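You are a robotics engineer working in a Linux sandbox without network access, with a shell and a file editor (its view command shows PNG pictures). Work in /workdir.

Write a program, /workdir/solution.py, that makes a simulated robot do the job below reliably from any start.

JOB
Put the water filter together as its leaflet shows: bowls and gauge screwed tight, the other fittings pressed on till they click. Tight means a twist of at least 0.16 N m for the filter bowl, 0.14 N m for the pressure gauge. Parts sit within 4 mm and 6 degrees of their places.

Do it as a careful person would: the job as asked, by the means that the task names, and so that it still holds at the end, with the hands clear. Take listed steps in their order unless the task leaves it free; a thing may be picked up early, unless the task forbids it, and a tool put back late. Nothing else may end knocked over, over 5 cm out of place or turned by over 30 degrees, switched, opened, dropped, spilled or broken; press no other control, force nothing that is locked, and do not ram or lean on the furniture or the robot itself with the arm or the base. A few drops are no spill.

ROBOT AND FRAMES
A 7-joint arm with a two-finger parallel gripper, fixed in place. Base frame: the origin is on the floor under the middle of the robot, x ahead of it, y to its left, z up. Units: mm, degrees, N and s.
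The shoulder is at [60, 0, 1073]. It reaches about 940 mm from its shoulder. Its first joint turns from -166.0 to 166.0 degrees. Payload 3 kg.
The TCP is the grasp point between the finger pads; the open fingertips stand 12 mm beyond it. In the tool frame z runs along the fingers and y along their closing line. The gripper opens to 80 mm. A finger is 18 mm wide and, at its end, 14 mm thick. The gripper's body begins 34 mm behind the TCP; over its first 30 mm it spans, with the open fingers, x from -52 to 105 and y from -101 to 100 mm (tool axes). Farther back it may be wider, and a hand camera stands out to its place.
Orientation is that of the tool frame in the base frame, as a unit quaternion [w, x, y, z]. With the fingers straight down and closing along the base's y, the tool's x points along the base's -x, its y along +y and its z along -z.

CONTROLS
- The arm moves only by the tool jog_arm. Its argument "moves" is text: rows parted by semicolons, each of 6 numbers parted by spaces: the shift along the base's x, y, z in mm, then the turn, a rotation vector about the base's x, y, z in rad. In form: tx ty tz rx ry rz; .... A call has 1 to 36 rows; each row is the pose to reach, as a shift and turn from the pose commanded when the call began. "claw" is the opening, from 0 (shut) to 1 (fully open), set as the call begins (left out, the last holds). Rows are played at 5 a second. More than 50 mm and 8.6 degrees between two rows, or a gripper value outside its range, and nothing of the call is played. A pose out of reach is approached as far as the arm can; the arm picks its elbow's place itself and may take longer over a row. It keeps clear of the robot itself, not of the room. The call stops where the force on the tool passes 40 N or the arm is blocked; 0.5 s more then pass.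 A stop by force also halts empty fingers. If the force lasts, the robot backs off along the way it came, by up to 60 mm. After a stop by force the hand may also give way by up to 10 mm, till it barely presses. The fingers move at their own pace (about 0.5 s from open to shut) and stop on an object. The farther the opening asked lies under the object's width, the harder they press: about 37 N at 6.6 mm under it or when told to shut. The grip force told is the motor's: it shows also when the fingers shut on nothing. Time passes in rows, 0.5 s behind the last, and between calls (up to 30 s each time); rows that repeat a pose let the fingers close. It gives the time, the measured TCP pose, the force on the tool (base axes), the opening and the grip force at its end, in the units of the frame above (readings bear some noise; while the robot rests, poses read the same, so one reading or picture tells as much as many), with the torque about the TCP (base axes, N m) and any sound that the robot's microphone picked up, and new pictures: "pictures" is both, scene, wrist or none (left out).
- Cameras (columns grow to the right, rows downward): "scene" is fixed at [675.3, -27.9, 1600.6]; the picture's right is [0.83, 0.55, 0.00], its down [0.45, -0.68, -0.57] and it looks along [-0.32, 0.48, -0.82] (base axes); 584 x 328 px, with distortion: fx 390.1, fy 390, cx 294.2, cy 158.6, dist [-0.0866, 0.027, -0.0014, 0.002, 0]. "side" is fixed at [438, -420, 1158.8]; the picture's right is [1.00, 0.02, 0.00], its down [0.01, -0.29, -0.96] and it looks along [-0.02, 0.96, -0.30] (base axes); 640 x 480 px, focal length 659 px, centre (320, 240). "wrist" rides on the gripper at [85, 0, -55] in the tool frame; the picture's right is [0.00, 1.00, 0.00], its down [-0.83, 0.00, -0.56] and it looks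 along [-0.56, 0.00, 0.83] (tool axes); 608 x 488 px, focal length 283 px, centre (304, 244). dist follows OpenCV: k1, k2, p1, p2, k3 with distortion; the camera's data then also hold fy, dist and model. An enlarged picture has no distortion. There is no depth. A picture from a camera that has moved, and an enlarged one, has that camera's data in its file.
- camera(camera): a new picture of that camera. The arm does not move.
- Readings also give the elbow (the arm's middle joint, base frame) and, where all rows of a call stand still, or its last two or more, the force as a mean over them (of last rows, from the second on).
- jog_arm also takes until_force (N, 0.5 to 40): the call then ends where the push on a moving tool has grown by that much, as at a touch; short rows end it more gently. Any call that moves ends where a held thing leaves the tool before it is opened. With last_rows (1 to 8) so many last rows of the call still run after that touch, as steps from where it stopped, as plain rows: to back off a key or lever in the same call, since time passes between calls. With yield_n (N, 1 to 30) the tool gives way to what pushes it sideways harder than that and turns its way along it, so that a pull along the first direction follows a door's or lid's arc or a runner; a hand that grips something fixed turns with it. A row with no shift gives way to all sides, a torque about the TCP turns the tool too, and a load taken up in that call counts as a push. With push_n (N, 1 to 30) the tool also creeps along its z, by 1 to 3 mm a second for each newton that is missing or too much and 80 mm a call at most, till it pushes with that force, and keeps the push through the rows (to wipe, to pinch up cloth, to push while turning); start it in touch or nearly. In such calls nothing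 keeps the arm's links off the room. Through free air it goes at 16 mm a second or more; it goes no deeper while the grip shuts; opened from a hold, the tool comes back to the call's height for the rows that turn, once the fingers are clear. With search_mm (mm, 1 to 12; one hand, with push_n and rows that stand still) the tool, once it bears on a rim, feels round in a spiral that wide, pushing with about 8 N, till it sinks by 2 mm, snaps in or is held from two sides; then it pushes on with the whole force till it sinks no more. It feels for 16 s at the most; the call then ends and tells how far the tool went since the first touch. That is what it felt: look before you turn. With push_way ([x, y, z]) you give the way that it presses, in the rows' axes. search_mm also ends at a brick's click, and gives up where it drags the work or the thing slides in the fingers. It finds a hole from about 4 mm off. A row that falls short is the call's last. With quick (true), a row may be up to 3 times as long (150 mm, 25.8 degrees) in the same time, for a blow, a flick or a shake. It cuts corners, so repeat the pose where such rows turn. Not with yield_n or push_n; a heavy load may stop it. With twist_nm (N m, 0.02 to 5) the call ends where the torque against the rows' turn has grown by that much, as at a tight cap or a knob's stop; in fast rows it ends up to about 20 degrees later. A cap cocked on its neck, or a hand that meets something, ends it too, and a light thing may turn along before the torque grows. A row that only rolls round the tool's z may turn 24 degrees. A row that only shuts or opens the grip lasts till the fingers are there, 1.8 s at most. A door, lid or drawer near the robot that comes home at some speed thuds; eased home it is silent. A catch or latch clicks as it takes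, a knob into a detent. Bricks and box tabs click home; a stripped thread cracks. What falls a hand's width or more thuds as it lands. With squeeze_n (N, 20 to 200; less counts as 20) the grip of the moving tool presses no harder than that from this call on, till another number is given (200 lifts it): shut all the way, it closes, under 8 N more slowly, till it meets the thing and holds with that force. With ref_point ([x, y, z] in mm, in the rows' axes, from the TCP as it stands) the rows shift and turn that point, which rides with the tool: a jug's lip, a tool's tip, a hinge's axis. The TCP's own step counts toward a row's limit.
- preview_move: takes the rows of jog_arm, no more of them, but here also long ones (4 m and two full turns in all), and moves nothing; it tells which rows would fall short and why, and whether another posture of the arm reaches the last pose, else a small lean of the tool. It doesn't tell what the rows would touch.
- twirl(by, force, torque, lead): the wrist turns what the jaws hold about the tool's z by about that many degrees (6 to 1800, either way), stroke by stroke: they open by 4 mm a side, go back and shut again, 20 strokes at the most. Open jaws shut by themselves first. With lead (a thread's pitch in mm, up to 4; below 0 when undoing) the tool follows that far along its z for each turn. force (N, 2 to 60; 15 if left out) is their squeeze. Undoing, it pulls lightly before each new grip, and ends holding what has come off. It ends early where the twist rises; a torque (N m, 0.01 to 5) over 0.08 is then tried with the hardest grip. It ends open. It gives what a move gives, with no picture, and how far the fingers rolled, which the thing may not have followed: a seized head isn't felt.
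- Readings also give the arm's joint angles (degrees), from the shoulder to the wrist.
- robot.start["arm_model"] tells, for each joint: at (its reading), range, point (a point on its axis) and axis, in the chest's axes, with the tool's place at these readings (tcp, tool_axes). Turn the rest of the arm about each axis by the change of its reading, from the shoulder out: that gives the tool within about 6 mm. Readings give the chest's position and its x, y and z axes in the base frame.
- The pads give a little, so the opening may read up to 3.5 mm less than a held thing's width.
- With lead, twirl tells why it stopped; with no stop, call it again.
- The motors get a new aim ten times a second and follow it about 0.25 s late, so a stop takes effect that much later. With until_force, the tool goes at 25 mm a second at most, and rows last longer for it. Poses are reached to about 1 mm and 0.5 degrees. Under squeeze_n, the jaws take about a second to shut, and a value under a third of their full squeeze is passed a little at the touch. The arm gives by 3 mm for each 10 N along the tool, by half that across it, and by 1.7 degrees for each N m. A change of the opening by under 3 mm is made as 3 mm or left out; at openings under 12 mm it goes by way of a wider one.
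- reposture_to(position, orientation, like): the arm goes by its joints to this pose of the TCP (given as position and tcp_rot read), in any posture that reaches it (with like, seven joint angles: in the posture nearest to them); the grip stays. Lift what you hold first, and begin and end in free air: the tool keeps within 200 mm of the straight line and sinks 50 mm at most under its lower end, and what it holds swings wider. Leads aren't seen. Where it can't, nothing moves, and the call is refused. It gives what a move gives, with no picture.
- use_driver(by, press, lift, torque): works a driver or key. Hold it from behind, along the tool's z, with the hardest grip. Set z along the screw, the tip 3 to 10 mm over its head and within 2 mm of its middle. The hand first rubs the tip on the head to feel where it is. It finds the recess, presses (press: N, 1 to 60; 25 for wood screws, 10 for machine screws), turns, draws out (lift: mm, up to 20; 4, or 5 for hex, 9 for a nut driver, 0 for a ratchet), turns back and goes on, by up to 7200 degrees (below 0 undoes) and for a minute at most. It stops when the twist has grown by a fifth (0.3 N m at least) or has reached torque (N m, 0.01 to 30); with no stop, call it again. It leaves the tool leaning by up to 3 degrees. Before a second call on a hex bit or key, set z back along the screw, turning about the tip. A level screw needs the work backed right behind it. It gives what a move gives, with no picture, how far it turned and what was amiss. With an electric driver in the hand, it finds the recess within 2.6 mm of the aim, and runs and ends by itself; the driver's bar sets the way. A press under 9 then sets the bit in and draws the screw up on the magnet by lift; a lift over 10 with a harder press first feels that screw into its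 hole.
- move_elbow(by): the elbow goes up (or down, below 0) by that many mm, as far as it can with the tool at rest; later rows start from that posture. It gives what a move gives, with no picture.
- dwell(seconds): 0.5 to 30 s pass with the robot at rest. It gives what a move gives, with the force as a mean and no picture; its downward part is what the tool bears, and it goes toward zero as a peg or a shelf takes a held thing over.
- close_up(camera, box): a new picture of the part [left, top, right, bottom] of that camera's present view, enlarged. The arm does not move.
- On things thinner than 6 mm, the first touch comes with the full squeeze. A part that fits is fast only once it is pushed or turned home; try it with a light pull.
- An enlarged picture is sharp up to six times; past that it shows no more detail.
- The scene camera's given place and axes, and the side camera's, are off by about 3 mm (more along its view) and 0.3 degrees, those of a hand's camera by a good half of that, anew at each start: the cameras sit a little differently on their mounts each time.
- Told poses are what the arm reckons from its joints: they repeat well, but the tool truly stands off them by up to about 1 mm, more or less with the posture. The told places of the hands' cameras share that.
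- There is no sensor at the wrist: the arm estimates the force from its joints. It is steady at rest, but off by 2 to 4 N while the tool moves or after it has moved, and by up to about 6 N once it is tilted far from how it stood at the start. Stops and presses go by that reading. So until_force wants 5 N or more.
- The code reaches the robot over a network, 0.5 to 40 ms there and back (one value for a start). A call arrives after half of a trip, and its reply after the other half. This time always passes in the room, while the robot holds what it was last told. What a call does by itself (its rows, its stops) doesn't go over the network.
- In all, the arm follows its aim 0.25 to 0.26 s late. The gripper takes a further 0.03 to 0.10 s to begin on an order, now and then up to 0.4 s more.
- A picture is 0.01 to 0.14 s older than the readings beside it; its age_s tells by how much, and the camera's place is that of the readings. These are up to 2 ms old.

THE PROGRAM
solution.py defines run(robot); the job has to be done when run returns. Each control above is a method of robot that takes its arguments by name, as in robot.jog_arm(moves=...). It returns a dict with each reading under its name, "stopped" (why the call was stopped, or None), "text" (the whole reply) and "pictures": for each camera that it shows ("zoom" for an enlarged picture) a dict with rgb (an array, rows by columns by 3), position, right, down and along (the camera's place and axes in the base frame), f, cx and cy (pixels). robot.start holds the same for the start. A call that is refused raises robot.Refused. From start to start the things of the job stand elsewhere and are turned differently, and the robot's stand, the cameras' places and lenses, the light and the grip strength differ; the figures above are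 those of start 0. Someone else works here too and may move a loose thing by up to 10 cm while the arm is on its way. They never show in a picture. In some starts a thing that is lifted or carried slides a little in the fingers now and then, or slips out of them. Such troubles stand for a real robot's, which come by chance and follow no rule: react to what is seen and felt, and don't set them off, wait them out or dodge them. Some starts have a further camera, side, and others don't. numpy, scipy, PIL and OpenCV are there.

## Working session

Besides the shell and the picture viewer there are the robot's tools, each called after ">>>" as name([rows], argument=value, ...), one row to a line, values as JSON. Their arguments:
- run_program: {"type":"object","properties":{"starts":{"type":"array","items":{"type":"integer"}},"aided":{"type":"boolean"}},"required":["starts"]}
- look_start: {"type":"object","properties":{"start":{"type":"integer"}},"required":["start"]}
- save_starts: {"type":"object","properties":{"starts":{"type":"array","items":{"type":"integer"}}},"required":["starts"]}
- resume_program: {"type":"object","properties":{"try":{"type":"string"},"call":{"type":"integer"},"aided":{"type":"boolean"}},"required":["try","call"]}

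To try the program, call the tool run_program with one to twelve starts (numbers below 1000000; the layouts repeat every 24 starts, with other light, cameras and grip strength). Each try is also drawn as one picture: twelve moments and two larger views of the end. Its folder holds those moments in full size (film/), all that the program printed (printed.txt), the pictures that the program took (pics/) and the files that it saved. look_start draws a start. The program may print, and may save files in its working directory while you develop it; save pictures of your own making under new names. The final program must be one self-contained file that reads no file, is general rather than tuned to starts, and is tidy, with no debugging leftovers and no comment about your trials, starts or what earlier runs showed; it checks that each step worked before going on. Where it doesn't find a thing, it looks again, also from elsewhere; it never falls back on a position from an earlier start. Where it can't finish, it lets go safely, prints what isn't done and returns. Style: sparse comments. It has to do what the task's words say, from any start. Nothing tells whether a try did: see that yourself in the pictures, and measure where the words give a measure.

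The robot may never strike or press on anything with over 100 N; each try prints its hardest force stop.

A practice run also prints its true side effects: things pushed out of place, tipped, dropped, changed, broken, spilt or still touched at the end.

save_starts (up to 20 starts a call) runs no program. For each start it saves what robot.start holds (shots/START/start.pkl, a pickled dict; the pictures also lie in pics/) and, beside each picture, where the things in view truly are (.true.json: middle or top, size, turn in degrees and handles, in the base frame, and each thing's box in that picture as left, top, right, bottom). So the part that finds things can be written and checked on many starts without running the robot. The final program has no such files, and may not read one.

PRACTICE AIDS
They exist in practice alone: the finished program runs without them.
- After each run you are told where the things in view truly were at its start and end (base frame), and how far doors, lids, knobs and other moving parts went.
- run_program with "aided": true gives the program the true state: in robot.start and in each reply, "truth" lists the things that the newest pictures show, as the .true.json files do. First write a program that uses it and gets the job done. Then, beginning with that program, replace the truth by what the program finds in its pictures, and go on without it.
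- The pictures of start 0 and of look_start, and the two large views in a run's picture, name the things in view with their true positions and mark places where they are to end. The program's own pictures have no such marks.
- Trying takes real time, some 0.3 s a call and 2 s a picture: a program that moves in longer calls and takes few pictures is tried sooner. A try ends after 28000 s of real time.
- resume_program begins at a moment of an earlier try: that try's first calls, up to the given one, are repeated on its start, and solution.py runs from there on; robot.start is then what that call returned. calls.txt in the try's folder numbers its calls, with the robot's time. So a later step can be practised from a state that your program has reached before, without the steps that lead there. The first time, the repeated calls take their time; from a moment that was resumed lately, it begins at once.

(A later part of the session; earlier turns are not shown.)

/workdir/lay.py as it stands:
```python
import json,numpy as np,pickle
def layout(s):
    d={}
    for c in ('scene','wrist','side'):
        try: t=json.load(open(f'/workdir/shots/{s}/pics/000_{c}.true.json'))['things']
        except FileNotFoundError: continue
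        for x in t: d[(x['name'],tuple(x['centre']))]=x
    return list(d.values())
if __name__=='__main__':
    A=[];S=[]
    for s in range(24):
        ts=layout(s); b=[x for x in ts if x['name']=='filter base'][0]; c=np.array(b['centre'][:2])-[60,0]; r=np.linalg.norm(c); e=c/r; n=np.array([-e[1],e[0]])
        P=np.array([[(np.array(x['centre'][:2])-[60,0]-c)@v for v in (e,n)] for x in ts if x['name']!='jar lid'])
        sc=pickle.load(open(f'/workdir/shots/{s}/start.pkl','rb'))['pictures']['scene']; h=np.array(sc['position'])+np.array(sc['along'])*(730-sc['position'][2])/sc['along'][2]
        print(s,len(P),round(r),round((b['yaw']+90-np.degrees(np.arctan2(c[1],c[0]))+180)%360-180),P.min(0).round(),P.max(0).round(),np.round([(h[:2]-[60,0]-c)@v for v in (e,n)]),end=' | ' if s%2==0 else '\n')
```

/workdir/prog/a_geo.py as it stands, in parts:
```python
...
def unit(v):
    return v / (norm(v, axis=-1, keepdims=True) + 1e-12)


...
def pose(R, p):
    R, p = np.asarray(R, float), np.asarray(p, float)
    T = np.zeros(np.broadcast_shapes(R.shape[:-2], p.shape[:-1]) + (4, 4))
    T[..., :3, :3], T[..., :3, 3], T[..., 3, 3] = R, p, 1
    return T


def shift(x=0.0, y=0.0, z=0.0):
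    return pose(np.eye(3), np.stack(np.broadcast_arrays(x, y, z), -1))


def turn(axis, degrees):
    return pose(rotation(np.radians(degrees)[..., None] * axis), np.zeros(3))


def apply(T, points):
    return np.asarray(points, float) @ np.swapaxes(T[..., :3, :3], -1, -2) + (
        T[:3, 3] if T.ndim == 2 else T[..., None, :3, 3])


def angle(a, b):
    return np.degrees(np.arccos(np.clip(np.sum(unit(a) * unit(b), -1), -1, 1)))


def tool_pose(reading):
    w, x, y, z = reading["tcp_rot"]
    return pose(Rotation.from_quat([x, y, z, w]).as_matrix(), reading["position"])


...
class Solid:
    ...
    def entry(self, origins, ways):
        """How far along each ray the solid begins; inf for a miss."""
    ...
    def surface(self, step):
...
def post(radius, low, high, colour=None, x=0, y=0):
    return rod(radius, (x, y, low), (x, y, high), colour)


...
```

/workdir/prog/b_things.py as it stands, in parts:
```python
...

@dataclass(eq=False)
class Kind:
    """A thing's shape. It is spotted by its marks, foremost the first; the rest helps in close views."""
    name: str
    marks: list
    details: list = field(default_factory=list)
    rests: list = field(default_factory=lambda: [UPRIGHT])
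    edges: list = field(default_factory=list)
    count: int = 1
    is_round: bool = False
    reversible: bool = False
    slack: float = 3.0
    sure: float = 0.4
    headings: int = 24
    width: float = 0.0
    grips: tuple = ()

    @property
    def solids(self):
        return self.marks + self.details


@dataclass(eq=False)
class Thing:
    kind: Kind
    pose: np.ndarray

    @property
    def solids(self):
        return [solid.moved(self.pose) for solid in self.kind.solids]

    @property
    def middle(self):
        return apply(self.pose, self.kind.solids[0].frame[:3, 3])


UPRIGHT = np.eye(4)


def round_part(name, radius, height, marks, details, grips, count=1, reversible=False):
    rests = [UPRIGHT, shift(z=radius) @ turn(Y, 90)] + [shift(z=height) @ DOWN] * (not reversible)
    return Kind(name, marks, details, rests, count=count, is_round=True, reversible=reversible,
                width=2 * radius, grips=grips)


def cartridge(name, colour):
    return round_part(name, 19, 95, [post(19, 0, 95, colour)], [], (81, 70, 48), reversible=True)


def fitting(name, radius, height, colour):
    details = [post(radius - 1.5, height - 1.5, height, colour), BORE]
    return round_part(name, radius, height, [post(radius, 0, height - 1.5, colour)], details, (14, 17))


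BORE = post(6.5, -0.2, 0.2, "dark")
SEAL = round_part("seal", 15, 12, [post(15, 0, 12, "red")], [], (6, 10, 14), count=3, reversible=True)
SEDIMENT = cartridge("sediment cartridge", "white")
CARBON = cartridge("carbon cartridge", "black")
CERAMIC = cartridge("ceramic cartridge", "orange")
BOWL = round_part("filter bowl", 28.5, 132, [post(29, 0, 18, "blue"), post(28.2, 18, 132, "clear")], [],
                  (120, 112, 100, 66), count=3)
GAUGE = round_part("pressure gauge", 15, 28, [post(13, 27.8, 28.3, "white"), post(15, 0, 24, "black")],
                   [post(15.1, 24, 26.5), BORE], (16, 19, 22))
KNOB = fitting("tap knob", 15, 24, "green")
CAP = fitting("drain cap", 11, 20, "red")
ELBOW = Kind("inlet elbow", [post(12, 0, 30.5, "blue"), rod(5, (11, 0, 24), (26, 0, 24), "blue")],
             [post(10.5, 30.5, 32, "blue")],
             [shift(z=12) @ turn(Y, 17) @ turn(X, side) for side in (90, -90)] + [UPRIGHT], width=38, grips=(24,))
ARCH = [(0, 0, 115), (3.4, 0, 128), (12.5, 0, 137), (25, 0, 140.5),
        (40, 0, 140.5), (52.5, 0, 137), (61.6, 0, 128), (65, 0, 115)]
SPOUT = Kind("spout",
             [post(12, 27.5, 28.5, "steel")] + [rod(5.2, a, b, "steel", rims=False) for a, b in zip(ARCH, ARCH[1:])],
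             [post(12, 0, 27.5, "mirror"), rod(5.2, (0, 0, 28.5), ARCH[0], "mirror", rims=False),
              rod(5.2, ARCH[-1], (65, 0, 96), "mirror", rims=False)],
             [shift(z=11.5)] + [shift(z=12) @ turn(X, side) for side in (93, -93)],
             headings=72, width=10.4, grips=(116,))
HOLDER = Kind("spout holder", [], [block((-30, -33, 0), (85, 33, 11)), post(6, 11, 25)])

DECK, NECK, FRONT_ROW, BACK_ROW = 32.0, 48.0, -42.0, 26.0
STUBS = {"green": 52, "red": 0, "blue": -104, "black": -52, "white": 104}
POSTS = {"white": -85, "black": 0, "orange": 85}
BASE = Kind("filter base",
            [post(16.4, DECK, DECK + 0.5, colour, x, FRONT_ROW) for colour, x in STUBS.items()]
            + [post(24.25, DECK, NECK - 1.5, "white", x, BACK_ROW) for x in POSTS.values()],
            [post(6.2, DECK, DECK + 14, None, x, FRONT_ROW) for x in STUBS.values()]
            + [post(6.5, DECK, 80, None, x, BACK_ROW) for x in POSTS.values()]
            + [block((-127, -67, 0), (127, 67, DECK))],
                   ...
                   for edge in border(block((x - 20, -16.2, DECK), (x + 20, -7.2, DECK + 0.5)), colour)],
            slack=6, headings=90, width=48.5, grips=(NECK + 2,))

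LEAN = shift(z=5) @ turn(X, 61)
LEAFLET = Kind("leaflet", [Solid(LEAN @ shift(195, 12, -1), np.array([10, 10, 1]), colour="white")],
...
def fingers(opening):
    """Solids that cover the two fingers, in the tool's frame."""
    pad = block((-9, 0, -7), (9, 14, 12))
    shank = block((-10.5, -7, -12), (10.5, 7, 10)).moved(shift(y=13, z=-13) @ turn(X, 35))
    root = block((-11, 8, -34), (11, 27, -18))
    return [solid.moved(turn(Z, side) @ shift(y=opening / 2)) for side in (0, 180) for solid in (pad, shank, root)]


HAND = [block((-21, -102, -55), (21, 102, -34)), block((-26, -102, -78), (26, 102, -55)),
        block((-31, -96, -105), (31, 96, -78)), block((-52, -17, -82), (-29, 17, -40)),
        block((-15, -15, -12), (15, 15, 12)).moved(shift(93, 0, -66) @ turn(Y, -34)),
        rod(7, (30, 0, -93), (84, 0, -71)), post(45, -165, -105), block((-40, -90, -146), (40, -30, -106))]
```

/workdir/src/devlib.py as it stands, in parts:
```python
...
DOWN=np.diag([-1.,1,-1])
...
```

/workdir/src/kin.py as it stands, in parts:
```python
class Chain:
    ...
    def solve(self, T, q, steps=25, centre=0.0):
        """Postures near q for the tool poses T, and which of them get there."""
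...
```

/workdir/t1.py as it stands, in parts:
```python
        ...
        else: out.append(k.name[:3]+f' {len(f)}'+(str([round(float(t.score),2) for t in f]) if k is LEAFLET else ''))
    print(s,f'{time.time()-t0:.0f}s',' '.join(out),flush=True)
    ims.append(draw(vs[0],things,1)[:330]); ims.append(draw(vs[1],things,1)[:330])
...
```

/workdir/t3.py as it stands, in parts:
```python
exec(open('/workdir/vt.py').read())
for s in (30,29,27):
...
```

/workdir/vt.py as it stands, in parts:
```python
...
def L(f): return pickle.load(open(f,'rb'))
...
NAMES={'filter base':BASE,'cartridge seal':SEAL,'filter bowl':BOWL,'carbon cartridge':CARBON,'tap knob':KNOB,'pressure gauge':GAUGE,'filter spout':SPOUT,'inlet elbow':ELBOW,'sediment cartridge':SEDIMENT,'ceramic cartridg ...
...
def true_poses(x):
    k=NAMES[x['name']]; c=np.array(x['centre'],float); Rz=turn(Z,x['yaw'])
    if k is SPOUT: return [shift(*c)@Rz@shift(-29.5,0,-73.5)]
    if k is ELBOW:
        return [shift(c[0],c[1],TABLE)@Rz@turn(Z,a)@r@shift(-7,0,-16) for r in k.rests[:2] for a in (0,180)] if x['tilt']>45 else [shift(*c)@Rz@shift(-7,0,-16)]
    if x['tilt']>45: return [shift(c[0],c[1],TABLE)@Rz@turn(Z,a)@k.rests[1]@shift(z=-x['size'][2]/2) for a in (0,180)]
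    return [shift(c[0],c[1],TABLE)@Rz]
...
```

View /workdir/start0/pics/000_scene.png

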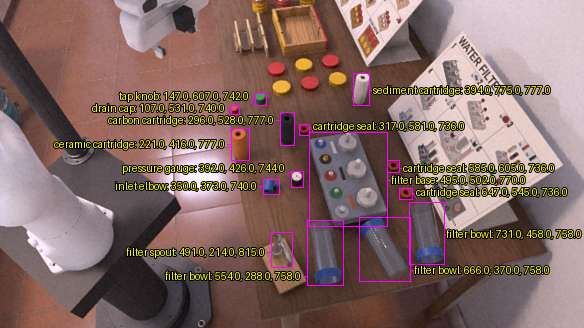

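```bash
cd /workdir; export OMP_NUM_THREADS=1; python3 -c "
from lay import *
import collections
for s in range(24):
    ts=layout(s)
    print(s,[ (x['name'][-7:],round(x['tilt'])) for x in ts if x.get('tilt',0)>10 ], len(ts))
for x in layout(0): print(x)
"; ls runs | tail -30; cat src/e9.py src/e10.py
```

```text
0 [('er bowl', 90), ('er bowl', 90), ('er bowl', 90), ('t elbow', 91)] 15
1 [('er bowl', 90), ('er bowl', 90), ('t elbow', 91)] 16
2 [('er bowl', 90), ('er bowl', 90), ('er bowl', 90), ('t elbow', 91)] 16
3 [('er bowl', 90), ('er bowl', 90), ('t elbow', 91)] 16
4 [('er bowl', 90), ('er bowl', 90), ('er bowl', 90), ('t elbow', 91)] 16
5 [('er bowl', 90), ('er bowl', 90), ('er bowl', 90), ('t elbow', 91)] 16
6 [('er bowl', 90), ('er bowl', 90), ('er bowl', 90), ('t elbow', 91)] 16
7 [('er bowl', 90), ('er bowl', 90), ('er bowl', 90), ('t elbow', 91)] 16
8 [('er bowl', 90), ('er bowl', 90), ('er bowl', 90), ('t elbow', 91)] 16
9 [('er bowl', 90), ('er bowl', 90), ('er bowl', 90), ('t elbow', 91)] 16
10 [('er bowl', 90), ('er bowl', 90), ('er bowl', 90), ('t elbow', 91)] 16
11 [('er bowl', 90), ('er bowl', 90), ('er bowl', 90), ('t elbow', 91)] 16
12 [('er bowl', 90), ('er bowl', 90), ('er bowl', 90), ('t elbow', 91)] 16
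13 [('er bowl', 90), ('er bowl', 90), ('er bowl', 90), ('t elbow', 91)] 16
14 [('er bowl', 90), ('er bowl', 90), ('er bowl', 90), ('t elbow', 91)] 16
15 [('er bowl', 90), ('t elbow', 91)] 15
16 [('er bowl', 90), ('er bowl', 90), ('er bowl', 90), ('t elbow', 91)] 15
17 [('er bowl', 90), ('er bowl', 90), ('er bowl', 90), ('t elbow', 91)] 16
18 [('er bowl', 90), ('er bowl', 90), ('er bowl', 90), ('t elbow', 91)] 16
19 [('er bowl', 90), ('er bowl', 90), ('t elbow', 91)] 15
20 [('er bowl', 90), ('er bowl', 90), ('er bowl', 90), ('t elbow', 91)] 16
21 [('er bowl', 90), ('er bowl', 90), ('er bowl', 90), ('t elbow', 91)] 16
22 [('er bowl', 90), ('er bowl', 90), ('er bowl', 90), ('t elbow', 91)] 16
23 [('er bowl', 90), ('er bowl', 90), ('er bowl', 90), ('t elbow', 91)] 15
{'name': 'filter base', 'centre': [495.0, 502.0, 770.0], 'size': [254.0, 134.0, 80.0], 'yaw': -45.0, 'tilt': 0, 'foot_top_z': [730.0, 810.0], 'box': [283, 264, 460, 372]}
{'name': 'cartridge seal', 'centre': [585.0, 605.0, 736.0], 'size': [31.0, 29.0, 12.0], 'yaw': -55.0, 'tilt': 0, 'foot_top_z': [730.0, 742.0], 'box': [411, 296, 423, 308]}
{'name': 'sediment cartridge', 'centre': [394.0, 775.0, 777.0], 'size': [39.0, 39.0, 95.0], 'yaw': -69.0, 'tilt': 0, 'foot_top_z': [730.0, 825.0], 'box': [300, 220, 320, 273]}
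{'name': 'cartridge seal', 'centre': [317.0, 581.0, 736.0], 'size': [31.0, 29.0, 12.0], 'yaw': 133.0, 'tilt': 0, 'foot_top_z': [730.0, 742.0], 'box': [253, 299, 268, 313]}
{'name': 'carbon cartridge', 'centre': [296.0, 528.0, 777.0], 'size': [39.0, 39.0, 95.0], 'yaw': 125.0, 'tilt': 0, 'foot_top_z': [730.0, 825.0], 'box': [228, 262, 254, 327]}
{'name': 'cartridge seal', 'centre': [647.0, 545.0, 736.0], 'size': [31.0, 29.0, 12.0], 'yaw': -104.0, 'tilt': 0, 'foot_top_z': [730.0, 742.0], 'box': [455, 310, 475, 324]}
{'name': 'ceramic cartridge', 'centre': [221.0, 416.0, 777.0], 'size': [39.0, 39.0, 95.0], 'yaw': -96.0, 'tilt': 0, 'foot_top_z': [730.0, 825.0], 'box': [160, 287, 192, 361]}
{'name': 'filter bowl', 'centre': [731.0, 458.0, 758.0], 'size': [57.0, 57.0, 132.0], 'yaw': 122.0, 'tilt': 90, 'foot_top_z': [730.0, 787.0], 'box': [489, 296, 588, 366]}
{'name': 'filter bowl', 'centre': [666.0, 370.0, 758.0], 'size': [57.0, 57.0, 132.0], 'yaw': -35.0, 'tilt': 90, 'foot_top_z': [730.0, 787.0], 'box': [450, 322, 563, 392]}
{'name': 'filter bowl', 'centre': [554.0, 288.0, 758.0], 'size': [57.0, 57.0, 132.0], 'yaw': 130.0, 'tilt': 90, 'foot_top_z': [730.0, 787.0], 'box': [375, 346, 489, 434]}
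{'name': 'inlet elbow', 'centre': [350.0, 373.0, 740.0], 'size': [38.0, 24.0, 32.0], 'yaw': -155.0, 'tilt': 91, 'foot_top_z': [723.0, 758.0], 'box': [249, 351, 278, 377]}
{'name': 'pressure gauge', 'centre': [392.0, 426.0, 744.0], 'size': [31.0, 30.0, 28.0], 'yaw': 144.0, 'tilt': 0, 'foot_top_z': [730.0, 758.0], 'box': [289, 331, 311, 358]}
{'name': 'drain cap', 'centre': [107.0, 531.0, 740.0], 'size': [23.0, 22.0, 20.0], 'yaw': -15.0, 'tilt': 0, 'foot_top_z': [730.0, 750.0], 'box': [114, 306, 130, 323]}
{'name': 'tap knob', 'centre': [147.0, 607.0, 742.0], 'size': [31.0, 30.0, 24.0], 'yaw': -176.0, 'tilt': 0, 'foot_top_z': [730.0, 754.0], 'box': [150, 286, 168, 305]}
{'name': 'filter spout', 'centre': [491.0, 214.0, 815.0], 'size': [83.0, 24.0, 146.0], 'yaw': -31.0, 'tilt': 1, 'foot_top_z': [741.0, 889.0], 'box': [344, 311, 419, 430]}
003_start0
004_start1
005_start0
006_start0
007_start0
007_start2
008_start0
008_start14
008_start17
009_start0
010_start24
010_start25
010_start26
010_start27
010_start28
010_start29
010_start30
010_start31
010_start32
010_start33
010_start34
010_start35
011_start27
012_start27
013_start27
014_start27
015_start27
016_start32
B=np.array([467,596.4,762]); Rb=rz(-48)
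def pick(d,ch,T,w,up=120):
    T0=T.copy(); T0[2,3]+=up
    goto(d,ch,T0); d.claw(w,quiet=True)
    d.go(T[:3,3]+[0,0,20],T[:3,:3],quiet=True); d.go(T[:3,3],step=8,hold=1,quiet=True)
    d.claw(0,n=5); d.rel([0,0,up],hold=2,quiet=True)
def tr(p,n): return [(t['centre'],t['yaw'],t['tilt']) for t in p['truth'] if n in t['name']]
def run(robot):
    d=Dev(robot); ch=Chain(robot.start); side=robot.start['pictures'].get('side')
    R=rz(42)@DOWN
    pick(d,ch,pose(R,[165,592,749]),50,220)
    t=B+Rb@[-52,-42,0]
    goto(d,ch,pose(R,t+[0,0,200]))
    d.go(t+[0,0,45],R,hold=2)
    d.go(t+[0,0,15],step=4,until_force=6)
    d.rel([0,0,0],hold=5,push_n=8,push_way=[0,0,-1])
    print(tr(d.pic('g'),'gauge'))
    for k in range(8):
        r=robot.twirl(by=270,force=15,torque=0.2,lead=1.5); print(r['text'].split('\n')[-3:-1],r['position'],r['stopped']); d.note(r,True); d.sync()
        print(tr(d.pic(f't{k}'),'gauge'))
        if 'twist' in r['text']: break
    d.claw(0,n=6)
    R0=d.R.copy(); p=d.p.copy()
    for a in [0,2,4,6,8,10,12,14,16,20,24,28]:
        r=d.go(p,rz(-a)@R0,hold=2,quiet=True)
        print(a,np.round(np.degrees(rlog(q2R(r['tcp_rot'])@R0.T))[2],1),r['wrist_torque'][2],[l for l in r['text'].split('\n') if 'hear' in l],end=' | ')
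    d.claw(45,quiet=True); d.rel([0,0,220],quiet=True)
    p=d.pic('g2'); print(tr(p,'gauge'),tr(p,'base'))
    c=np.array([475,310,0])-rz(-59)@[29.5-1.5,0,0]+[0,0,741+118]
    pick(d,ch,pose(rz(-59+180)@DOWN,c),40,130)
    d.pic('sheld')
    b=[t for t in p['truth'] if 'base' in t['name']][0]
    t=np.array([*b['centre'][:2],762])+rz(b['yaw'])@[104+1.5,-42,0]
    R=rz(b['yaw']+180)@DOWN
    goto(d,ch,pose(R,t+[0,0,240]))
    d.go(t+[0,0,145],R,hold=2); d.pic('sh')
    d.go(t+[0,0,110],step=4,until_force=6)
    for f in (8,14,20,30):
        d.rel([0,0,0],hold=7,push_n=f,push_way=[0,0,-1])
    d.claw(30,quiet=True); d.rel([0,0,100],quiet=True)
    print(tr(d.pic('end'),'spout'))
def run(robot):
    d=Dev(robot); ch=Chain(robot.start)
    k=0
    def fz(w):
        nonlocal k
        d.pic(f'f{k}',box=[114,250,494,488]); k+=1
    fz(80); d.pic('u0'); fz(80)
    for w in (50,24,80):
        d.claw(w,n=5,quiet=True); fz(w)
    tr={}
    for nm,dist,half in (('filter spout',230,110),('inlet elbow',170,35)):
        if nm=='filter spout':
            T=pose(rz(200)@ry(34)@DOWN,[450,200,1100]); goto(d,ch,T); p=d.pic('o1'); fz(80)
            for x in p['truth']: tr[x['name']]=x
        if nm not in tr:
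            T=pose(rz(230)@ry(34)@DOWN,[250,400,1100]); goto(d,ch,T); p=d.pic('o2'); fz(80)
            for x in p['truth']: tr[x['name']]=x
        c=np.array(tr[nm]['centre'],float); az=np.degrees(np.arctan2(c[1],c[0]-60))
        for j,(a,t) in enumerate([(0,-5),(-70,-5),(70,-5),(160,0),(0,34)]):
            R=rz(az+a)@ry(t)@DOWN
            along=R@np.array([-0.5627,0,0.8267]); P=c-along*(dist+(40 if j==4 else 0))-R@np.array([85,0,-55.])
            P[2]=max(P[2],935 if 'spout' in nm else 850)
            if not goto(d,ch,pose(R,P)): continue
            d.rel([0,0,0],hold=1,quiet=True)
            cam={'position':P+R@[85,0,-55.],'right':R[:,1],'down':R@[-.8267,0,-.5627],'along':along,'f':282.8,'cx':304,'cy':244,'rgb':np.zeros((488,608))}
            d.pic(f'{nm[-5:]}{j}',box=boxat(cam,c,half*1.25))
        fz(80); d.rel([0,0,150],quiet=True)
```

```bash
cd /workdir; export OMP_NUM_THREADS=1; python3 -c "
import pickle,numpy as np
np.set_printoptions(precision=2,suppress=True,linewidth=160)
s=pickle.load(open('shots/0/start.pkl','rb'))
for k,v in s['arm_model'].items(): print(k,np.array(v).tolist())
print(s.keys()); print(s['text'][:1500])
for i in range(0,24,3):
    s=pickle.load(open(f'shots/{i}/start.pkl','rb')); print(i,s['position'],s['joint angles'],s['chest position'],list(s['pictures']))
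"; grep -h "" runs/015_start27/printed.txt | cut -c1-260 | head -30
```

```text
at [75.66, -27.03, 6.57, 143.36, 3.35, 63.66, 80.05]
range [[-164.0, 164.0], [-99.0, 99.0], [-164.0, 164.0], [6.0, 174.0], [-164.0, 164.0], [-33.0, 179.0], [-209.0, 119.0]]
point [[60.0, 0.0, 0.0], [60.0, 0.0, 0.0], [24.4, -139.1, 281.5], [33.4, -66.1, 318.7], [94.5, 309.5, 221.4], [94.5, 309.5, 221.4], [109.7, 396.0, 114.3]]
axis [[0.0, 0.0, 1.0], [-0.9689, 0.2476, 0.0], [-0.1125, -0.4403, 0.8908], [-0.9877, 0.1473, -0.052], [0.155, 0.8818, -0.4454], [-0.9849, 0.1732, 0.0003], [-0.0006, -0.0017, -1.0]]
slides [False, False, False, False, False, False, False]
tcp [109.6, 395.8, 14.3]
tool_axes [[-1.0, 0.0004, 0.0006], [0.0004, 1.0, -0.0017], [-0.0006, -0.0017, -1.0]]
dict_keys(['stopped', 'text', 'time', 'position', 'tcp_rot', 'ft_force', 'wrist_torque', 'width', 'grip_force', 'joint angles', 'elbow', 'chest position', 'chest axes', 'pictures', 'arm_model'])
time: 0.0
position: [109.6, 395.7, 1087.5]
tcp_rot: [0.0, 0.0, 1.0, -0.001]
ft_force: [0.0, 0.0, 0.0]
wrist_torque: [0.0, 0.0, 0.0]
width: 80.0
grip_force: 0.1
joint angles: [75.7, -27.0, 6.6, 143.4, 3.3, 63.7, 80.0]
elbow: [32.9, -66.1, 1392.1]
chest position: [-0.1, -0.0, 1073.1]
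chest axes: [[1.0, -0.0002, 0.0], [0.0002, 1.0, 0.0], [0.0, 0.0, 1.0]]
0 [109.6, 395.7, 1087.5] [75.7, -27.0, 6.6, 143.4, 3.3, 63.7, 80.0] [-0.1, -0.0, 1073.1] ['scene', 'wrist', 'side']
3 [26.6, 484.2, 1040.7] [52.5, -11.4, 40.3, 133.2, 8.9, 55.7, 87.0] [0.1, -0.0, 1073.0] ['scene', 'wrist', 'side']
6 [493.1, 106.5, 1003.2] [13.7, -12.3, 0.1, 143.2, 0.1, 48.9, 13.8] [0.0, 0.1, 1073.0] ['scene', 'wrist', 'side']
9 [425.2, 208.9, 992.4] [29.3, -15.5, 0.5, 148.3, 0.2, 47.2, 29.6] [-0.0, 0.0, 1072.9] ['scene', 'wrist', 'side']
12 [335.5, 447.4, 1069.5] [58.3, -3.5, 0.1, 122.8, 0.1, 60.9, 58.7] [-0.1, 0.0, 1073.1] ['scene', 'wrist', 'side']
15 [80.0, 396.1, 1071.8] [72.5, -27.3, 13.7, 145.4, 7.0, 61.4, 81.2] [-0.2, -0.0, 1072.9] ['scene', 'wrist', 'side']
18 [483.8, 158.1, 1032.8] [20.2, -13.6, 0.2, 139.8, 0.3, 53.9, 20.4] [0.1, 0.2, 1073.1] ['scene', 'wrist', 'side']
21 [386.3, 293.9, 1048.6] [42.0, -17.2, 0.0, 140.8, 0.0, 56.3, 42.1] [-0.1, 0.0, 1073.0] ['scene', 'wrist', 'side']
8.1 [164.7, 592.2, 749.4] F [0.8, 0.9, -1.3] T [-0.07, 0.12, 0.15] w 30.0 41.3 
14.9 [401.0, 606.8, 806.8] F [-0.2, 1.1, 0.8] T [-0.13, 0.01, 0.1] w 30.0 41.3 
16.9 [400.8, 607.0, 786.9] F [-0.8, 1.0, 1.2] T [-0.17, -0.11, 0.08] w 30.0 41.3 stopped in row 8: the force on the tool changed by as much as was asked; the commanded pose now lies on the row's line, as far along as the tool got stopped in row 8: the force on
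18.7 [400.8, 607.0, 786.9] F [-2.5, -2.1, 8.6] T [-0.23, -0.08, 0.08] w 30.0 40.6 
[([401.0, 607.0, 782.0], 99.0, 0)]
['chest axes: [[1.0, 0.0, 0.0], [0.0, 1.0, 0.0], [0.0, 0.0, 1.0]]', 'fingers rolled: 270.0'] [401.1, 606.7, 786.0] None
[([401.0, 607.0, 780.0], -171.0, 0)]
['chest axes: [[1.0, 0.0, 0.0], [0.0, 1.0, 0.0], [0.0, 0.0, 1.0]]', 'fingers rolled: 270.0'] [401.1, 607.3, 785.0] None
[([401.0, 607.0, 779.0], -81.0, 0)]
['chest axes: [[1.0, 0.0, 0.0], [0.0, 1.0, 0.0], [0.0, 0.0, 1.0]]', 'fingers rolled: 270.0'] [401.3, 606.7, 784.0] None
[([401.0, 607.0, 778.0], 10.0, 0)]
['fingers rolled: 230.0', 'strokes: 4'] [400.6, 606.4, 782.5] the twist at the wrist rose to the torque asked for
[([400.0, 607.0, 776.0], 106.0, 0)]
119.7 [400.6, 606.4, 782.5] F [-0.7, 1.7, 1.0] T [-0.21, 0.03, 0.04] w 29.5 41.2 
0 0.0 0.04 [] | 2 -1.8 0.27 [] | 4 -3.7 0.24 [] | 6 -5.7 0.19 [] | 8 -7.5 0.35 [] | 10 -9.0 0.53 [] | 12 -10.8 0.75 [] | 14 -12.7 0.91 [] | 16 -14.6 0.91 [] | 20 -18.8 0.75 [] | 24 -23.1 0.53 [] | 28 -27.0 0.58 [] | [([400.0, 607.0, 776.0], 99.0, 0)] [([467.0,
144.9 [460.5, 334.3, 859.4] F [-0.8, 3.3, -0.1] T [-0.31, -0.14, 0.14] w 9.9 40.8 
150.1 [506.3, 489.4, 906.7] F [-1.3, 0.8, -1.5] T [-0.16, -0.09, -0.11] w 9.9 41.0 
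152.7 [506.8, 490.2, 881.5] F [-1.4, 0.7, 1.2] T [-0.15, -0.27, 0.14] w 9.9 41.2 stopped in row 9: the force on the tool changed by as much as was asked; the commanded pose now lies on the row's line, as far along as the tool got stopped in row 9: the force on
154.8 [506.5, 490.0, 880.6] F [-1.3, 1.5, 6.3] T [-0.22, -0.16, 0.12] w 9.9 41.1 
156.9 [505.4, 490.8, 879.5] F [-4.8, 0.8, 12.9] T [-0.34, -0.28, 0.04] w 9.9 40.6  heard: snap
159.1 [505.4, 490.8, 879.5] F [-7.0, -1.8, 20.2] T [-0.32, -0.25, 0.03] w 9.9 41.0 
161.2 [505.5, 490.9, 879.5] F [-9.9, -5.1, 29.4] T [-0.32, -0.22, 0.04] w 9.9 41.1 
[([525.0, 469.0, 836.0], -48.0, 0), ([473.0, 313.0, 743.0], -59.0, 0)]
```

```bash
cd /workdir; export OMP_NUM_THREADS=1
cat > prog/d_arm.py <<'EOF'
# ---------------------------------------------------------------- the arm

class Arm:
    """The arm's kinematics, for many postures (in rad) at once."""

    def __init__(self, start):
        model = start["arm_model"]
        self.at = np.radians(model["at"])
        self.low, self.high = np.radians(model["range"]).T + np.radians([[4], [-4]])
        self.low[3] = np.radians(38)
        self.axes = unit(np.array(model["axis"], float))
        self.points = np.array(model["point"], float) + start["chest position"]
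        self.shoulder = self.points[1]
        self.tool = np.eye(4)
        self.tool = inv(self.forward(np.radians([start["joint angles"]]))[0][0]) @ tool_pose(start)

    def forward(self, q):
        """The tool's poses, and the joints' points and axes."""
        R, t = np.tile(np.eye(3), (len(q), 1, 1)), np.zeros((len(q), 3))
        points, axes = [], []
        for point, axis, change in zip(self.points, self.axes, (q - self.at).T[..., None, None]):
            points.append(R @ point + t)
            axes.append(R @ axis)
            K = np.cross(np.eye(3), axis)
            R = R @ (np.eye(3) + np.sin(change) * K + (1 - np.cos(change)) * (K @ K))
            t = points[-1] - R @ point
        return pose(R, t) @ self.tool, np.stack(points, 1), np.stack(axes, 1)

    def postures(self, tools):
        """Elbow-up postures for these tool poses, and which of them get there."""
        wrist = tools[:, :3, 3] - 207 * tools[:, :3, 2] - self.shoulder
        q = np.tile(np.radians([0, 20, 0, 110, 0, 50, 0]), (len(tools), 1))
        q[:, 0] = np.arctan2(wrist[:, 1], wrist[:, 0])
        R = (inv(self.forward(q)[0]) @ tools)[:, :3, :3]
        middle = (self.low[6] + self.high[6]) / 2
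        roll = np.arctan2(R[:, 1, 0] - R[:, 0, 1], R[:, 0, 0] + R[:, 1, 1])
        q[:, 6] = (roll - middle + np.pi) % (2 * np.pi) - np.pi + middle
        for _ in range(12):
            now, points, axes = self.forward(q)
            off = np.cross(now[:, :3, :3], tools[:, :3, :3], axis=1).sum(2) / 2
            miss = np.hstack([(tools[:, :3, 3] - now[:, :3, 3]) / 300, off])
            J = np.concatenate([np.cross(axes, now[:, None, :3, 3] - points) / 300, axes], 2)
            J[:, 2] = 0
            move = (J @ np.linalg.solve(J.transpose(0, 2, 1) @ J + 1e-3 * np.eye(6), miss[..., None]))[..., 0]
            q = np.clip(q + move / np.maximum(1, 1.5 * np.abs(move).max(1, keepdims=True)), self.low, self.high)
        return q, norm(miss, axis=1) < 0.004

    def strain(self, q):
        """A cost for joints near their limits and for a wrist that is nearly straight."""
        room = np.degrees(np.minimum(q - self.low, self.high - q))
        return (2 * np.clip(1 - room / [20, 20, 20, 25, 20, 20, 25], 0, 1) ** 2).sum(1) + (
            np.clip(np.degrees(np.abs(q[:, 4])) / 45 - 1, 0, 2) ** 2)
EOF
cat > t4.py <<'EOF'
import sys,time,pickle,glob
exec(''.join(open(f).read() for f in sorted(glob.glob('/workdir/prog/[a-d]_*.py'))))
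np.set_printoptions(precision=1,suppress=True,linewidth=160)
arm=Arm(pickle.load(open('shots/0/start.pkl','rb')))
# reach table: lean direction (0 = wrist toward robot) x lean
for z in (750,890):
  for d in (0,45,90,135,180):
    row=[]
    for lean in (0,15,30,45,60,75,90):
        r=np.arange(250,1000,10.)
        best=[]
        for roll in (0,90,180,270):
            T=shift(60+r,0,z)@turn(Z,180+d)@turn(Y,lean)@turn(Z,roll)@DOWN
            q,ok=arm.postures(T); best.append((int(r[ok].min()),int(r[ok].max())) if ok.any() else (0,0))
        row.append('%d-%d(%d)'%(min(b[0] for b in best if b[0]) if any(b[0] for b in best) else 0,max(b[1] for b in best),sum(b[1]>0 for b in best)))
    print(z,d,*row)
T=shift(60+np.linspace(400,800,3000),0,800)@turn(Z,100)@turn(Y,30)@DOWN
t=time.time(); q,ok=arm.postures(T); print(time.time()-t,ok.mean())
for lean in (0,45,90):
    T=shift(np.array([660.]),0,880)@turn(Z,180)@turn(Y,lean)@DOWN; q,ok=arm.postures(T); print(np.degrees(q),ok)
EOF
python3 t4.py
```

```text
750 0 300-790(4) 340-830(4) 530-870(4) 700-880(4) 820-870(4) 0-0(0) 0-0(0)
750 45 300-790(4) 300-820(4) 250-840(4) 250-850(4) 250-860(4) 250-850(3) 250-840(3)
750 90 300-790(4) 250-790(4) 250-780(4) 250-760(3) 250-740(3) 250-720(3) 250-690(3)
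750 135 300-790(4) 250-750(4) 250-710(4) 250-660(4) 250-610(4) 250-570(4) 250-530(4)
750 180 300-790(4) 250-740(4) 250-680(4) 250-620(4) 250-560(4) 250-510(4) 250-470(4)
890 0 330-800(4) 380-850(4) 410-890(4) 610-910(4) 790-920(4) 890-900(4) 0-0(0)
890 45 330-800(3) 350-830(4) 340-860(4) 340-880(4) 350-890(4) 340-890(4) 300-890(3)
890 90 330-800(4) 320-800(4) 290-790(4) 260-780(4) 250-770(3) 250-760(3) 250-740(3)
890 135 330-800(3) 280-760(3) 250-720(4) 250-670(4) 250-630(4) 250-600(4) 250-570(4)
890 180 330-800(4) 270-740(4) 250-680(4) 250-630(4) 250-580(4) 250-530(4) 250-500(4)
0.07854747772216797 1.0
[[  -0.    23.9    0.   116.3    0.2   39.8 -180.2]] [ True]
[[  -0.1   27.3    0.   138.5   -0.3  -29.  -179.9]] [False]
[[  -0.1   36.5    0.   149.5   -0.1  -29.  -180.1]] [False]
```

```bash
cd /workdir; export OMP_NUM_THREADS=1
python3 - <<'EOF'
import re
p='prog/b_things.py'; s=open(p).read()
s=s.replace('''    headings: int = 24
    width: float = 0.0
    grips: tuple = ()

    @property
    def solids(self):
        return self.marks + self.details
''','''    headings: int = 24
    grips: list = field(default_factory=list)

    @property
    def solids(self):
        return self.marks + self.details

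    @property
    def symmetries(self):
        if not self.is_round:
            return UPRIGHT[None]
        spins = turn(Z, np.arange(24) * 15)
        flip = shift(z=2 * self.marks[0].half[2]) @ DOWN
        return np.concatenate([spins, flip @ spins]) if self.reversible else spins


@dataclass(eq=False)
class Grip:
    """A spot to close the fingers on, along the frame's y."""
    frame: np.ndarray
    width: float
    cost: float = 0.0
    exact: bool = True
''')
s=s.replace('''def round_part(name, radius, height, marks, details, grips, count=1, reversible=False):
    rests = [UPRIGHT, shift(z=radius) @ turn(Y, 90)] + [shift(z=height) @ DOWN] * (not reversible)
    return Kind(name, marks, details, rests, count=count, is_round=True, reversible=reversible,
                width=2 * radius, grips=grips)
''','''def round_part(name, radius, height, marks, details, levels, count=1, reversible=False):
    rests = [UPRIGHT, shift(z=radius) @ turn(Y, 90)] + [shift(z=height) @ DOWN] * (not reversible)
    grips = [Grip(shift(z=level), 2 * radius, 0.4 * rank) for rank, level in enumerate(levels)]
    return Kind(name, marks, details, rests, count=count, is_round=True, reversible=reversible, grips=grips)
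''')
s=s.replace('(81, 70, 48), reversible','(79, 85, 68, 48), reversible')
s=s.replace('details, (14, 17))','details, (height - 8, height - 11))')
s=s.replace('[], (6, 10, 14), count=3','[], (11.5, 13.5, 6), count=3')
s=s.replace('(120, 112, 100, 66), count=3','(119, 124, 110, 66), count=3')
s=s.replace('BORE], (16, 19, 22))','BORE], (17, 21, 14))')
s=s.replace('''+ [UPRIGHT], width=38, grips=(24,))''','''+ [UPRIGHT],
             grips=[Grip(turn(Z, skew) @ shift(7, 0, 21) @ turn(Z, side), 38, exact=not skew)
                    for skew in (0, 17, -17) for side in (90, -90)])''')
s=s.replace('''headings=72, width=10.4, grips=(116,))''','''headings=72,
             grips=[Grip(shift(z=level) @ turn(Z, way + side), width, exact=not way)
                    for level, way, width in ((115, 0, 10.4), (60, 90, 10.4)) for side in (0, 180)])''')
s=s.replace('''slack=6, headings=90, width=48.5, grips=(NECK + 2,))''','''slack=6, headings=90,
            grips=[Grip(shift(0, BACK_ROW, NECK - 1) @ turn(Z, side), 48.5) for side in (0, 180)])''')
s=s.replace('''LEAN = shift''','''

@dataclass(eq=False)
class Seat:
    """A part's place on the base. Its post begins `lead_in` above that, its thread `thread` above."""
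    kind: Kind
    place: np.ndarray
    lead_in: float
    thread: float = 0.0
    turns: float = 0.0
    clicks: bool = False


def front_seat(kind, colour, heading=0, **how):
    return Seat(kind, shift(STUBS[colour], FRONT_ROW, DECK) @ turn(Z, heading), 14, **how)


STEPS = [
    [Seat(SEAL, shift(x, BACK_ROW, NECK), 32) for x in POSTS.values()],
    [Seat(kind, shift(x, BACK_ROW, NECK + 12), 20) for kind, x in zip((SEDIMENT, CARBON, CERAMIC), POSTS.values())],
    [Seat(BOWL, shift(x, BACK_ROW, DECK), 123, thread=8, turns=2) for x in sorted(POSTS.values(), key=abs)],
    [front_seat(GAUGE, "black", thread=6, turns=3)],
    [front_seat(KNOB, "green", clicks=True), front_seat(CAP, "red", clicks=True),
     front_seat(ELBOW, "blue", 180, clicks=True)],
    [front_seat(SPOUT, "white", clicks=True)],
]

LEAN = shift''')
s=s.replace('\n\n\n\n@dataclass','\n\n\n@dataclass')
open(p,'w').write(s)
EOF
cat > prog/e_plan.py <<'EOF'
# ---------------------------------------------------------------- planning

def skin(solids, step):
    points = np.concatenate([solid.surface(step) for solid in solids])
    for solid in solids:
        depth = solid.half * ([0.7, 0.7, 1] if solid.is_round else 1) - np.abs(apply(inv(solid.frame), points))
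        points = points[depth.min(1) < 1]
    return points


FINGER_SKIN = skin(fingers(2), 6)
HAND_SKIN = skin(HAND + [post(55, -260, -165)], 11)
LINK_SKIN = 70 * unit(np.array([(x, y, z) for x in (-1, 0, 1) for y in (-1, 0, 1) for z in (-1, 0)], float))
GAP = 10


def finger_skin(opening):
    return FINGER_SKIN + np.sign(FINGER_SKIN) * Y * (np.asarray(opening)[..., None, None] / 2 - 1)


class Relief:
    """The solids seen from above, grown by margins of 1.5, 3, 4.5, 7.5, 12 and 18 mm."""
    CELL = 1.5

    def __init__(self, solids):
        spans = np.array([s.frame[:2, 3] + np.outer((-1, 1), np.abs(s.frame[:2, :3]) @ s.half) for s in solids])
        self.corner = spans.min((0, 1)) - 25
        self.size = ((spans.max((0, 1)) + 25 - self.corner) / self.CELL).astype(int)
        top = np.zeros(self.size, np.float32)
        for solid, ((i, j), (k, m)) in zip(solids, ((spans - self.corner) / self.CELL).astype(int)):
            spots = self.corner + (np.moveaxis(np.mgrid[i:k + 1, j:m + 1], 0, -1) + 0.5) * self.CELL
            heights = 2000 - solid.entry(np.insert(spots, 2, 2000, -1), -Z)
            top[i:k + 1, j:m + 1] = np.maximum(top[i:k + 1, j:m + 1], heights)
        self.layers = []
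        for cells in (1, 1, 1, 2, 3, 4):
            disc = np.uint8(np.hypot(*np.ogrid[-cells:cells + 1, -cells:cells + 1]) < cells + 0.3)
            top = cv2.dilate(top, disc) + 0.6 * cells * self.CELL
            self.layers.append(top)

    def cells(self, points):
        i, j = (np.clip((points[..., k] - self.corner[k]) / self.CELL, 0, self.size[k] - 1).astype(int) for k in (0, 1))
        return i * self.size[1] + j

    def margins(self, points):
        """How many of the margins each set of points keeps."""
        cells = self.cells(points)
        return sum((points[..., 2] > layer.take(cells)).all(-1) for layer in self.layers)

    def rise(self, points):
        """How far each set of points has to rise to keep the widest margin."""
        return (np.maximum(self.layers[-1].take(self.cells(points)), TABLE) - points[..., 2]).max(-1)


@dataclass(eq=False)
class Move:
    """A thing is taken at `source` and left at `target`; `grasp` is the tool's pose in its frame."""
    thing: Thing
    source: np.ndarray
    target: np.ndarray
    grasp: np.ndarray
    width: float
    cost: float
    goal: str


class Planner:
    """Chooses how to take and place the things of one kind, coming from above."""

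    def __init__(self, arm, kind):
        self.arm, self.kind = arm, kind
        choices = [(grip, tilt, back) for grip in kind.grips for tilt in np.arange(-12, 13) * 7.5 for back in (3, 7)]
        self.grasps = np.array([grip.frame @ turn(Y, tilt) @ DOWN @ shift(z=-back) for grip, tilt, back in choices])
        self.prior = np.array([grip.cost + 0.5 * (back > 3) for grip, _, back in choices])
        self.widths = np.array([grip.width for grip, _, _ in choices])
        self.exact = np.array([grip.exact for grip, _, _ in choices])

    def costs(self, poses, relief):
        """The cost of each grasp at each of a thing's equivalent poses, and the postures."""
        tools = (poses[:, None] @ self.grasps).reshape(-1, 4, 4)
        openings = np.tile(self.widths + GAP, len(poses))
        lean, slope = angle(tools[:, :3, 2], -Z), np.abs(90 - angle(tools[:, :3, 1], Z))
        cost = np.where((lean < 92) & (slope < 20), (lean / 45) ** 2 + (slope / 10) ** 2, np.inf)
        q = np.zeros((len(tools), 7))
        live = np.flatnonzero(cost < np.inf)
        q[live], reached = self.arm.postures(tools[live])
        cost[live] += np.where(reached, self.arm.strain(q[live]), np.inf)
        own = Relief(Thing(self.kind, poses[0]).solids)
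        for live in np.array_split(np.flatnonzero(cost < np.inf), 8):
            cost[live] += self.crowding(tools[live], openings[live], q[live], relief, own)
        return cost.reshape(len(poses), -1), q.reshape(len(poses), -1, 7)

    def crowding(self, tools, openings, q, relief, own):
        tips, body = apply(tools, finger_skin(openings)), apply(tools, HAND_SKIN)
        joints = self.arm.forward(q)[1]
        links = np.concatenate([joints[:, 4:5] + share * (joints[:, 3:4] - joints[:, 4:5]) + LINK_SKIN
                                for share in (0, 0.2, 0.4)], 1)
        cost = (np.array([np.inf, 6, 2, 0.7, 0.2, 0, 0])[relief.margins(tips)]
                + np.array([np.inf, np.inf, np.inf, 3, 1, 0.3, 0])[relief.margins(body)]
                + np.array([np.inf, np.inf, 2, 0.5, 0, 0, 0])[own.margins(body)]
                + np.interp(body[..., 2].min(1) - TABLE, (4, 15), (2, 0), left=np.inf))
        free = (own.margins(tips) > 0) & (tips[..., 2].min(1) > TABLE + 1.5) & (relief.rise(links) < 0)
        return np.where(free, cost, np.inf)

    def options(self, T, relief):
        """For each grasp of the thing at T its least cost, and the equivalent pose that has it."""
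        poses = T @ self.kind.symmetries
        cost = self.costs(poses, relief)[0]
        return cost.min(0), poses[cost.argmin(0)]

    def move(self, thing, goal, relief, stops=()):
        """The first move of the cheapest way to the goal, straight or by the stops (name, pose)."""
        take, sources = self.options(thing.pose, relief)
        finish, targets = self.options(goal, relief)
        ways = [(np.where(self.exact, finish, np.inf), targets, "seat")]
        if stops:
            costs, poses = map(np.array, zip(*(self.options(T, relief) for _, T in stops)))
            onward = ways[0][0]
            for _ in range(2):
                through = costs + (costs + self.prior + onward).min(1, keepdims=True) + 2
                onward = np.minimum(ways[0][0], through.min(0))
            ways += zip(through, poses, (name for name, _ in stops))
        total = take + self.prior + np.array([way[0] for way in ways])
        way, k = np.unravel_index(total.argmin(), total.shape)
        return Move(thing, sources[k], ways[way][1][k], self.grasps[k], self.widths[k], total[way, k], ways[way][2])

    def stroke(self, T, depth, relief):
        """The best grasp for screwing the thing at T down: cost, first tool pose, degrees and width."""
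        step = 7.5
        poses = T @ turn(Z, -np.arange(48) * step)
        (high, q), (low, _) = (self.costs(shift(z=z) @ poses, relief) for z in (0, -depth))
        cost = worst = np.maximum(high, low) + self.prior
        best = (np.inf, None, 0, 0)
        for n in range(1, 17):
            wraps = np.abs(np.roll(q[..., 6], -n, 0) - np.roll(q[..., 6], 1 - n, 0)) > 1
            worst = np.maximum(worst, np.where(wraps, np.inf, np.roll(cost, -n, 0)))
            first, k = np.unravel_index(worst.argmin(), worst.shape)
            total = worst[first, k] + 20 / n
            if total < best[0]:
                best = (total, poses[first] @ self.grasps[k], n * step, self.widths[k])
        return best
EOF
cat > pt.py <<'EOF'
import sys,time,pickle,glob
exec(open('/workdir/vt.py').read().replace('[a-c]','[a-e]'))
from lay import layout
arm=Arm(L('shots/0/start.pkl'))
def truth_world(s):
    things=[]; seen=[]
    for x in layout(s):
        if any(x['name']==n and norm(np.array(x['centre'])-c)<4 for n,c in seen): continue
        seen.append((x['name'],np.array(x['centre'])))
        if x['name'] in NAMES:
            things.append(Thing(NAMES[x['name']],true_poses(x)[0]))
            if things[-1].kind is SPOUT: things.append(Thing(HOLDER,things[-1].pose@shift(z=-11.5)))
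    return things
def desc(T): 
    z=-T[:3,2]; return f'{angle(z,Z):.0f}'
def solids(things,but=()): return [s for t in things if t not in but for s in t.solids]
def simulate(things,verbose=True):
    base=[t for t in things if t.kind is BASE][0]; done=[]; out=[]
    for step in STEPS:
        for seat in step:
            P=Planner(arm,seat.kind); goal=base.pose@seat.place@shift(z=seat.thread)
            c=[t for t in things if t.kind is seat.kind and t not in done]
            if not c: out.append(seat.kind.name[:4]+' none'); continue
            o=seat.kind.name.split()[0 if 'cartr' in seat.kind.name else -1][:4]
            for it in range(4):
                ms=[P.move(t,goal,Relief(solids(things,[t]))) for t in c]
                m=min(ms,key=lambda m:m.cost)
                if m.cost>8 and not seat.kind.is_round:
                    stops=[('stub',goal@shift(z=3)@turn(Z,a)) for a in range(0,360,15)]
                    m=P.move(m.thing,goal,Relief(solids(things,[m.thing])),stops)
                o+=f' {m.cost:.1f}'+(f'({desc(m.source@m.grasp)},{desc(m.target@m.grasp)})' if m.cost>2 and m.cost<1e9 else '')
                m.thing.pose=m.target if m.cost<1e9 else goal
                if m.goal=='seat': break
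            if seat.turns:
                r=P.stroke(m.thing.pose,seat.thread,Relief(solids(things,[m.thing])))
                o+=f' s{r[0]:.1f}/{r[2]:.0f}'+(f'/{desc(r[1])}' if r[1] is not None else '')
            m.thing.pose=base.pose@seat.place; done.append(m.thing); out.append(o)
    return ' '.join(out)
if __name__=='__main__':
  for s in map(int,sys.argv[1:]):
    t0=time.time(); o=simulate(truth_world(s)); print(s,f'{time.time()-t0:.0f}s',o,flush=True)
EOF
python3 pt.py 0 1 2
```

```text
0 20s seal 0.9 seal 1.3 seal 1.7 sedi 0.5 carb 0.0 cera 0.0 bowl 5.8(40,53) s1.3/120/0 bowl 5.3(8,83) s1.4/120/15 bowl 8.2(15,90) s1.4/105/0 gaug 1.2 s5.2/52/23 knob 1.3 cap 4.0(23,23) elbo inf spou 0.7
1 22s seal 0.5 seal 0.7 seal 0.8 sedi 0.0 carb 0.2 cera 1.5 bowl 0.0 s1.3/120/0 bowl 6.0(0,90) s1.4/120/15 bowl 7.5(15,90) s1.4/120/15 gaug 1.1 s5.8/38/23 knob 2.2(15,15) cap 5.0(23,23) elbo 13.6(23,68) 4.6(23,23) spou 0.7
2 22s seal 0.5 seal 0.7 seal 1.1 sedi 0.0 carb 0.0 cera 0.0 bowl 7.8(27,68) s1.3/120/0 bowl 5.4(0,90) s1.4/120/15 bowl 10.8(21,75) s1.4/105/0 gaug 1.0 s5.3/52/30 knob 1.5 cap 4.3(23,23) elbo 19.7(45,45) 12.0(30,30) 4.8(30,30) spou 1.4
```

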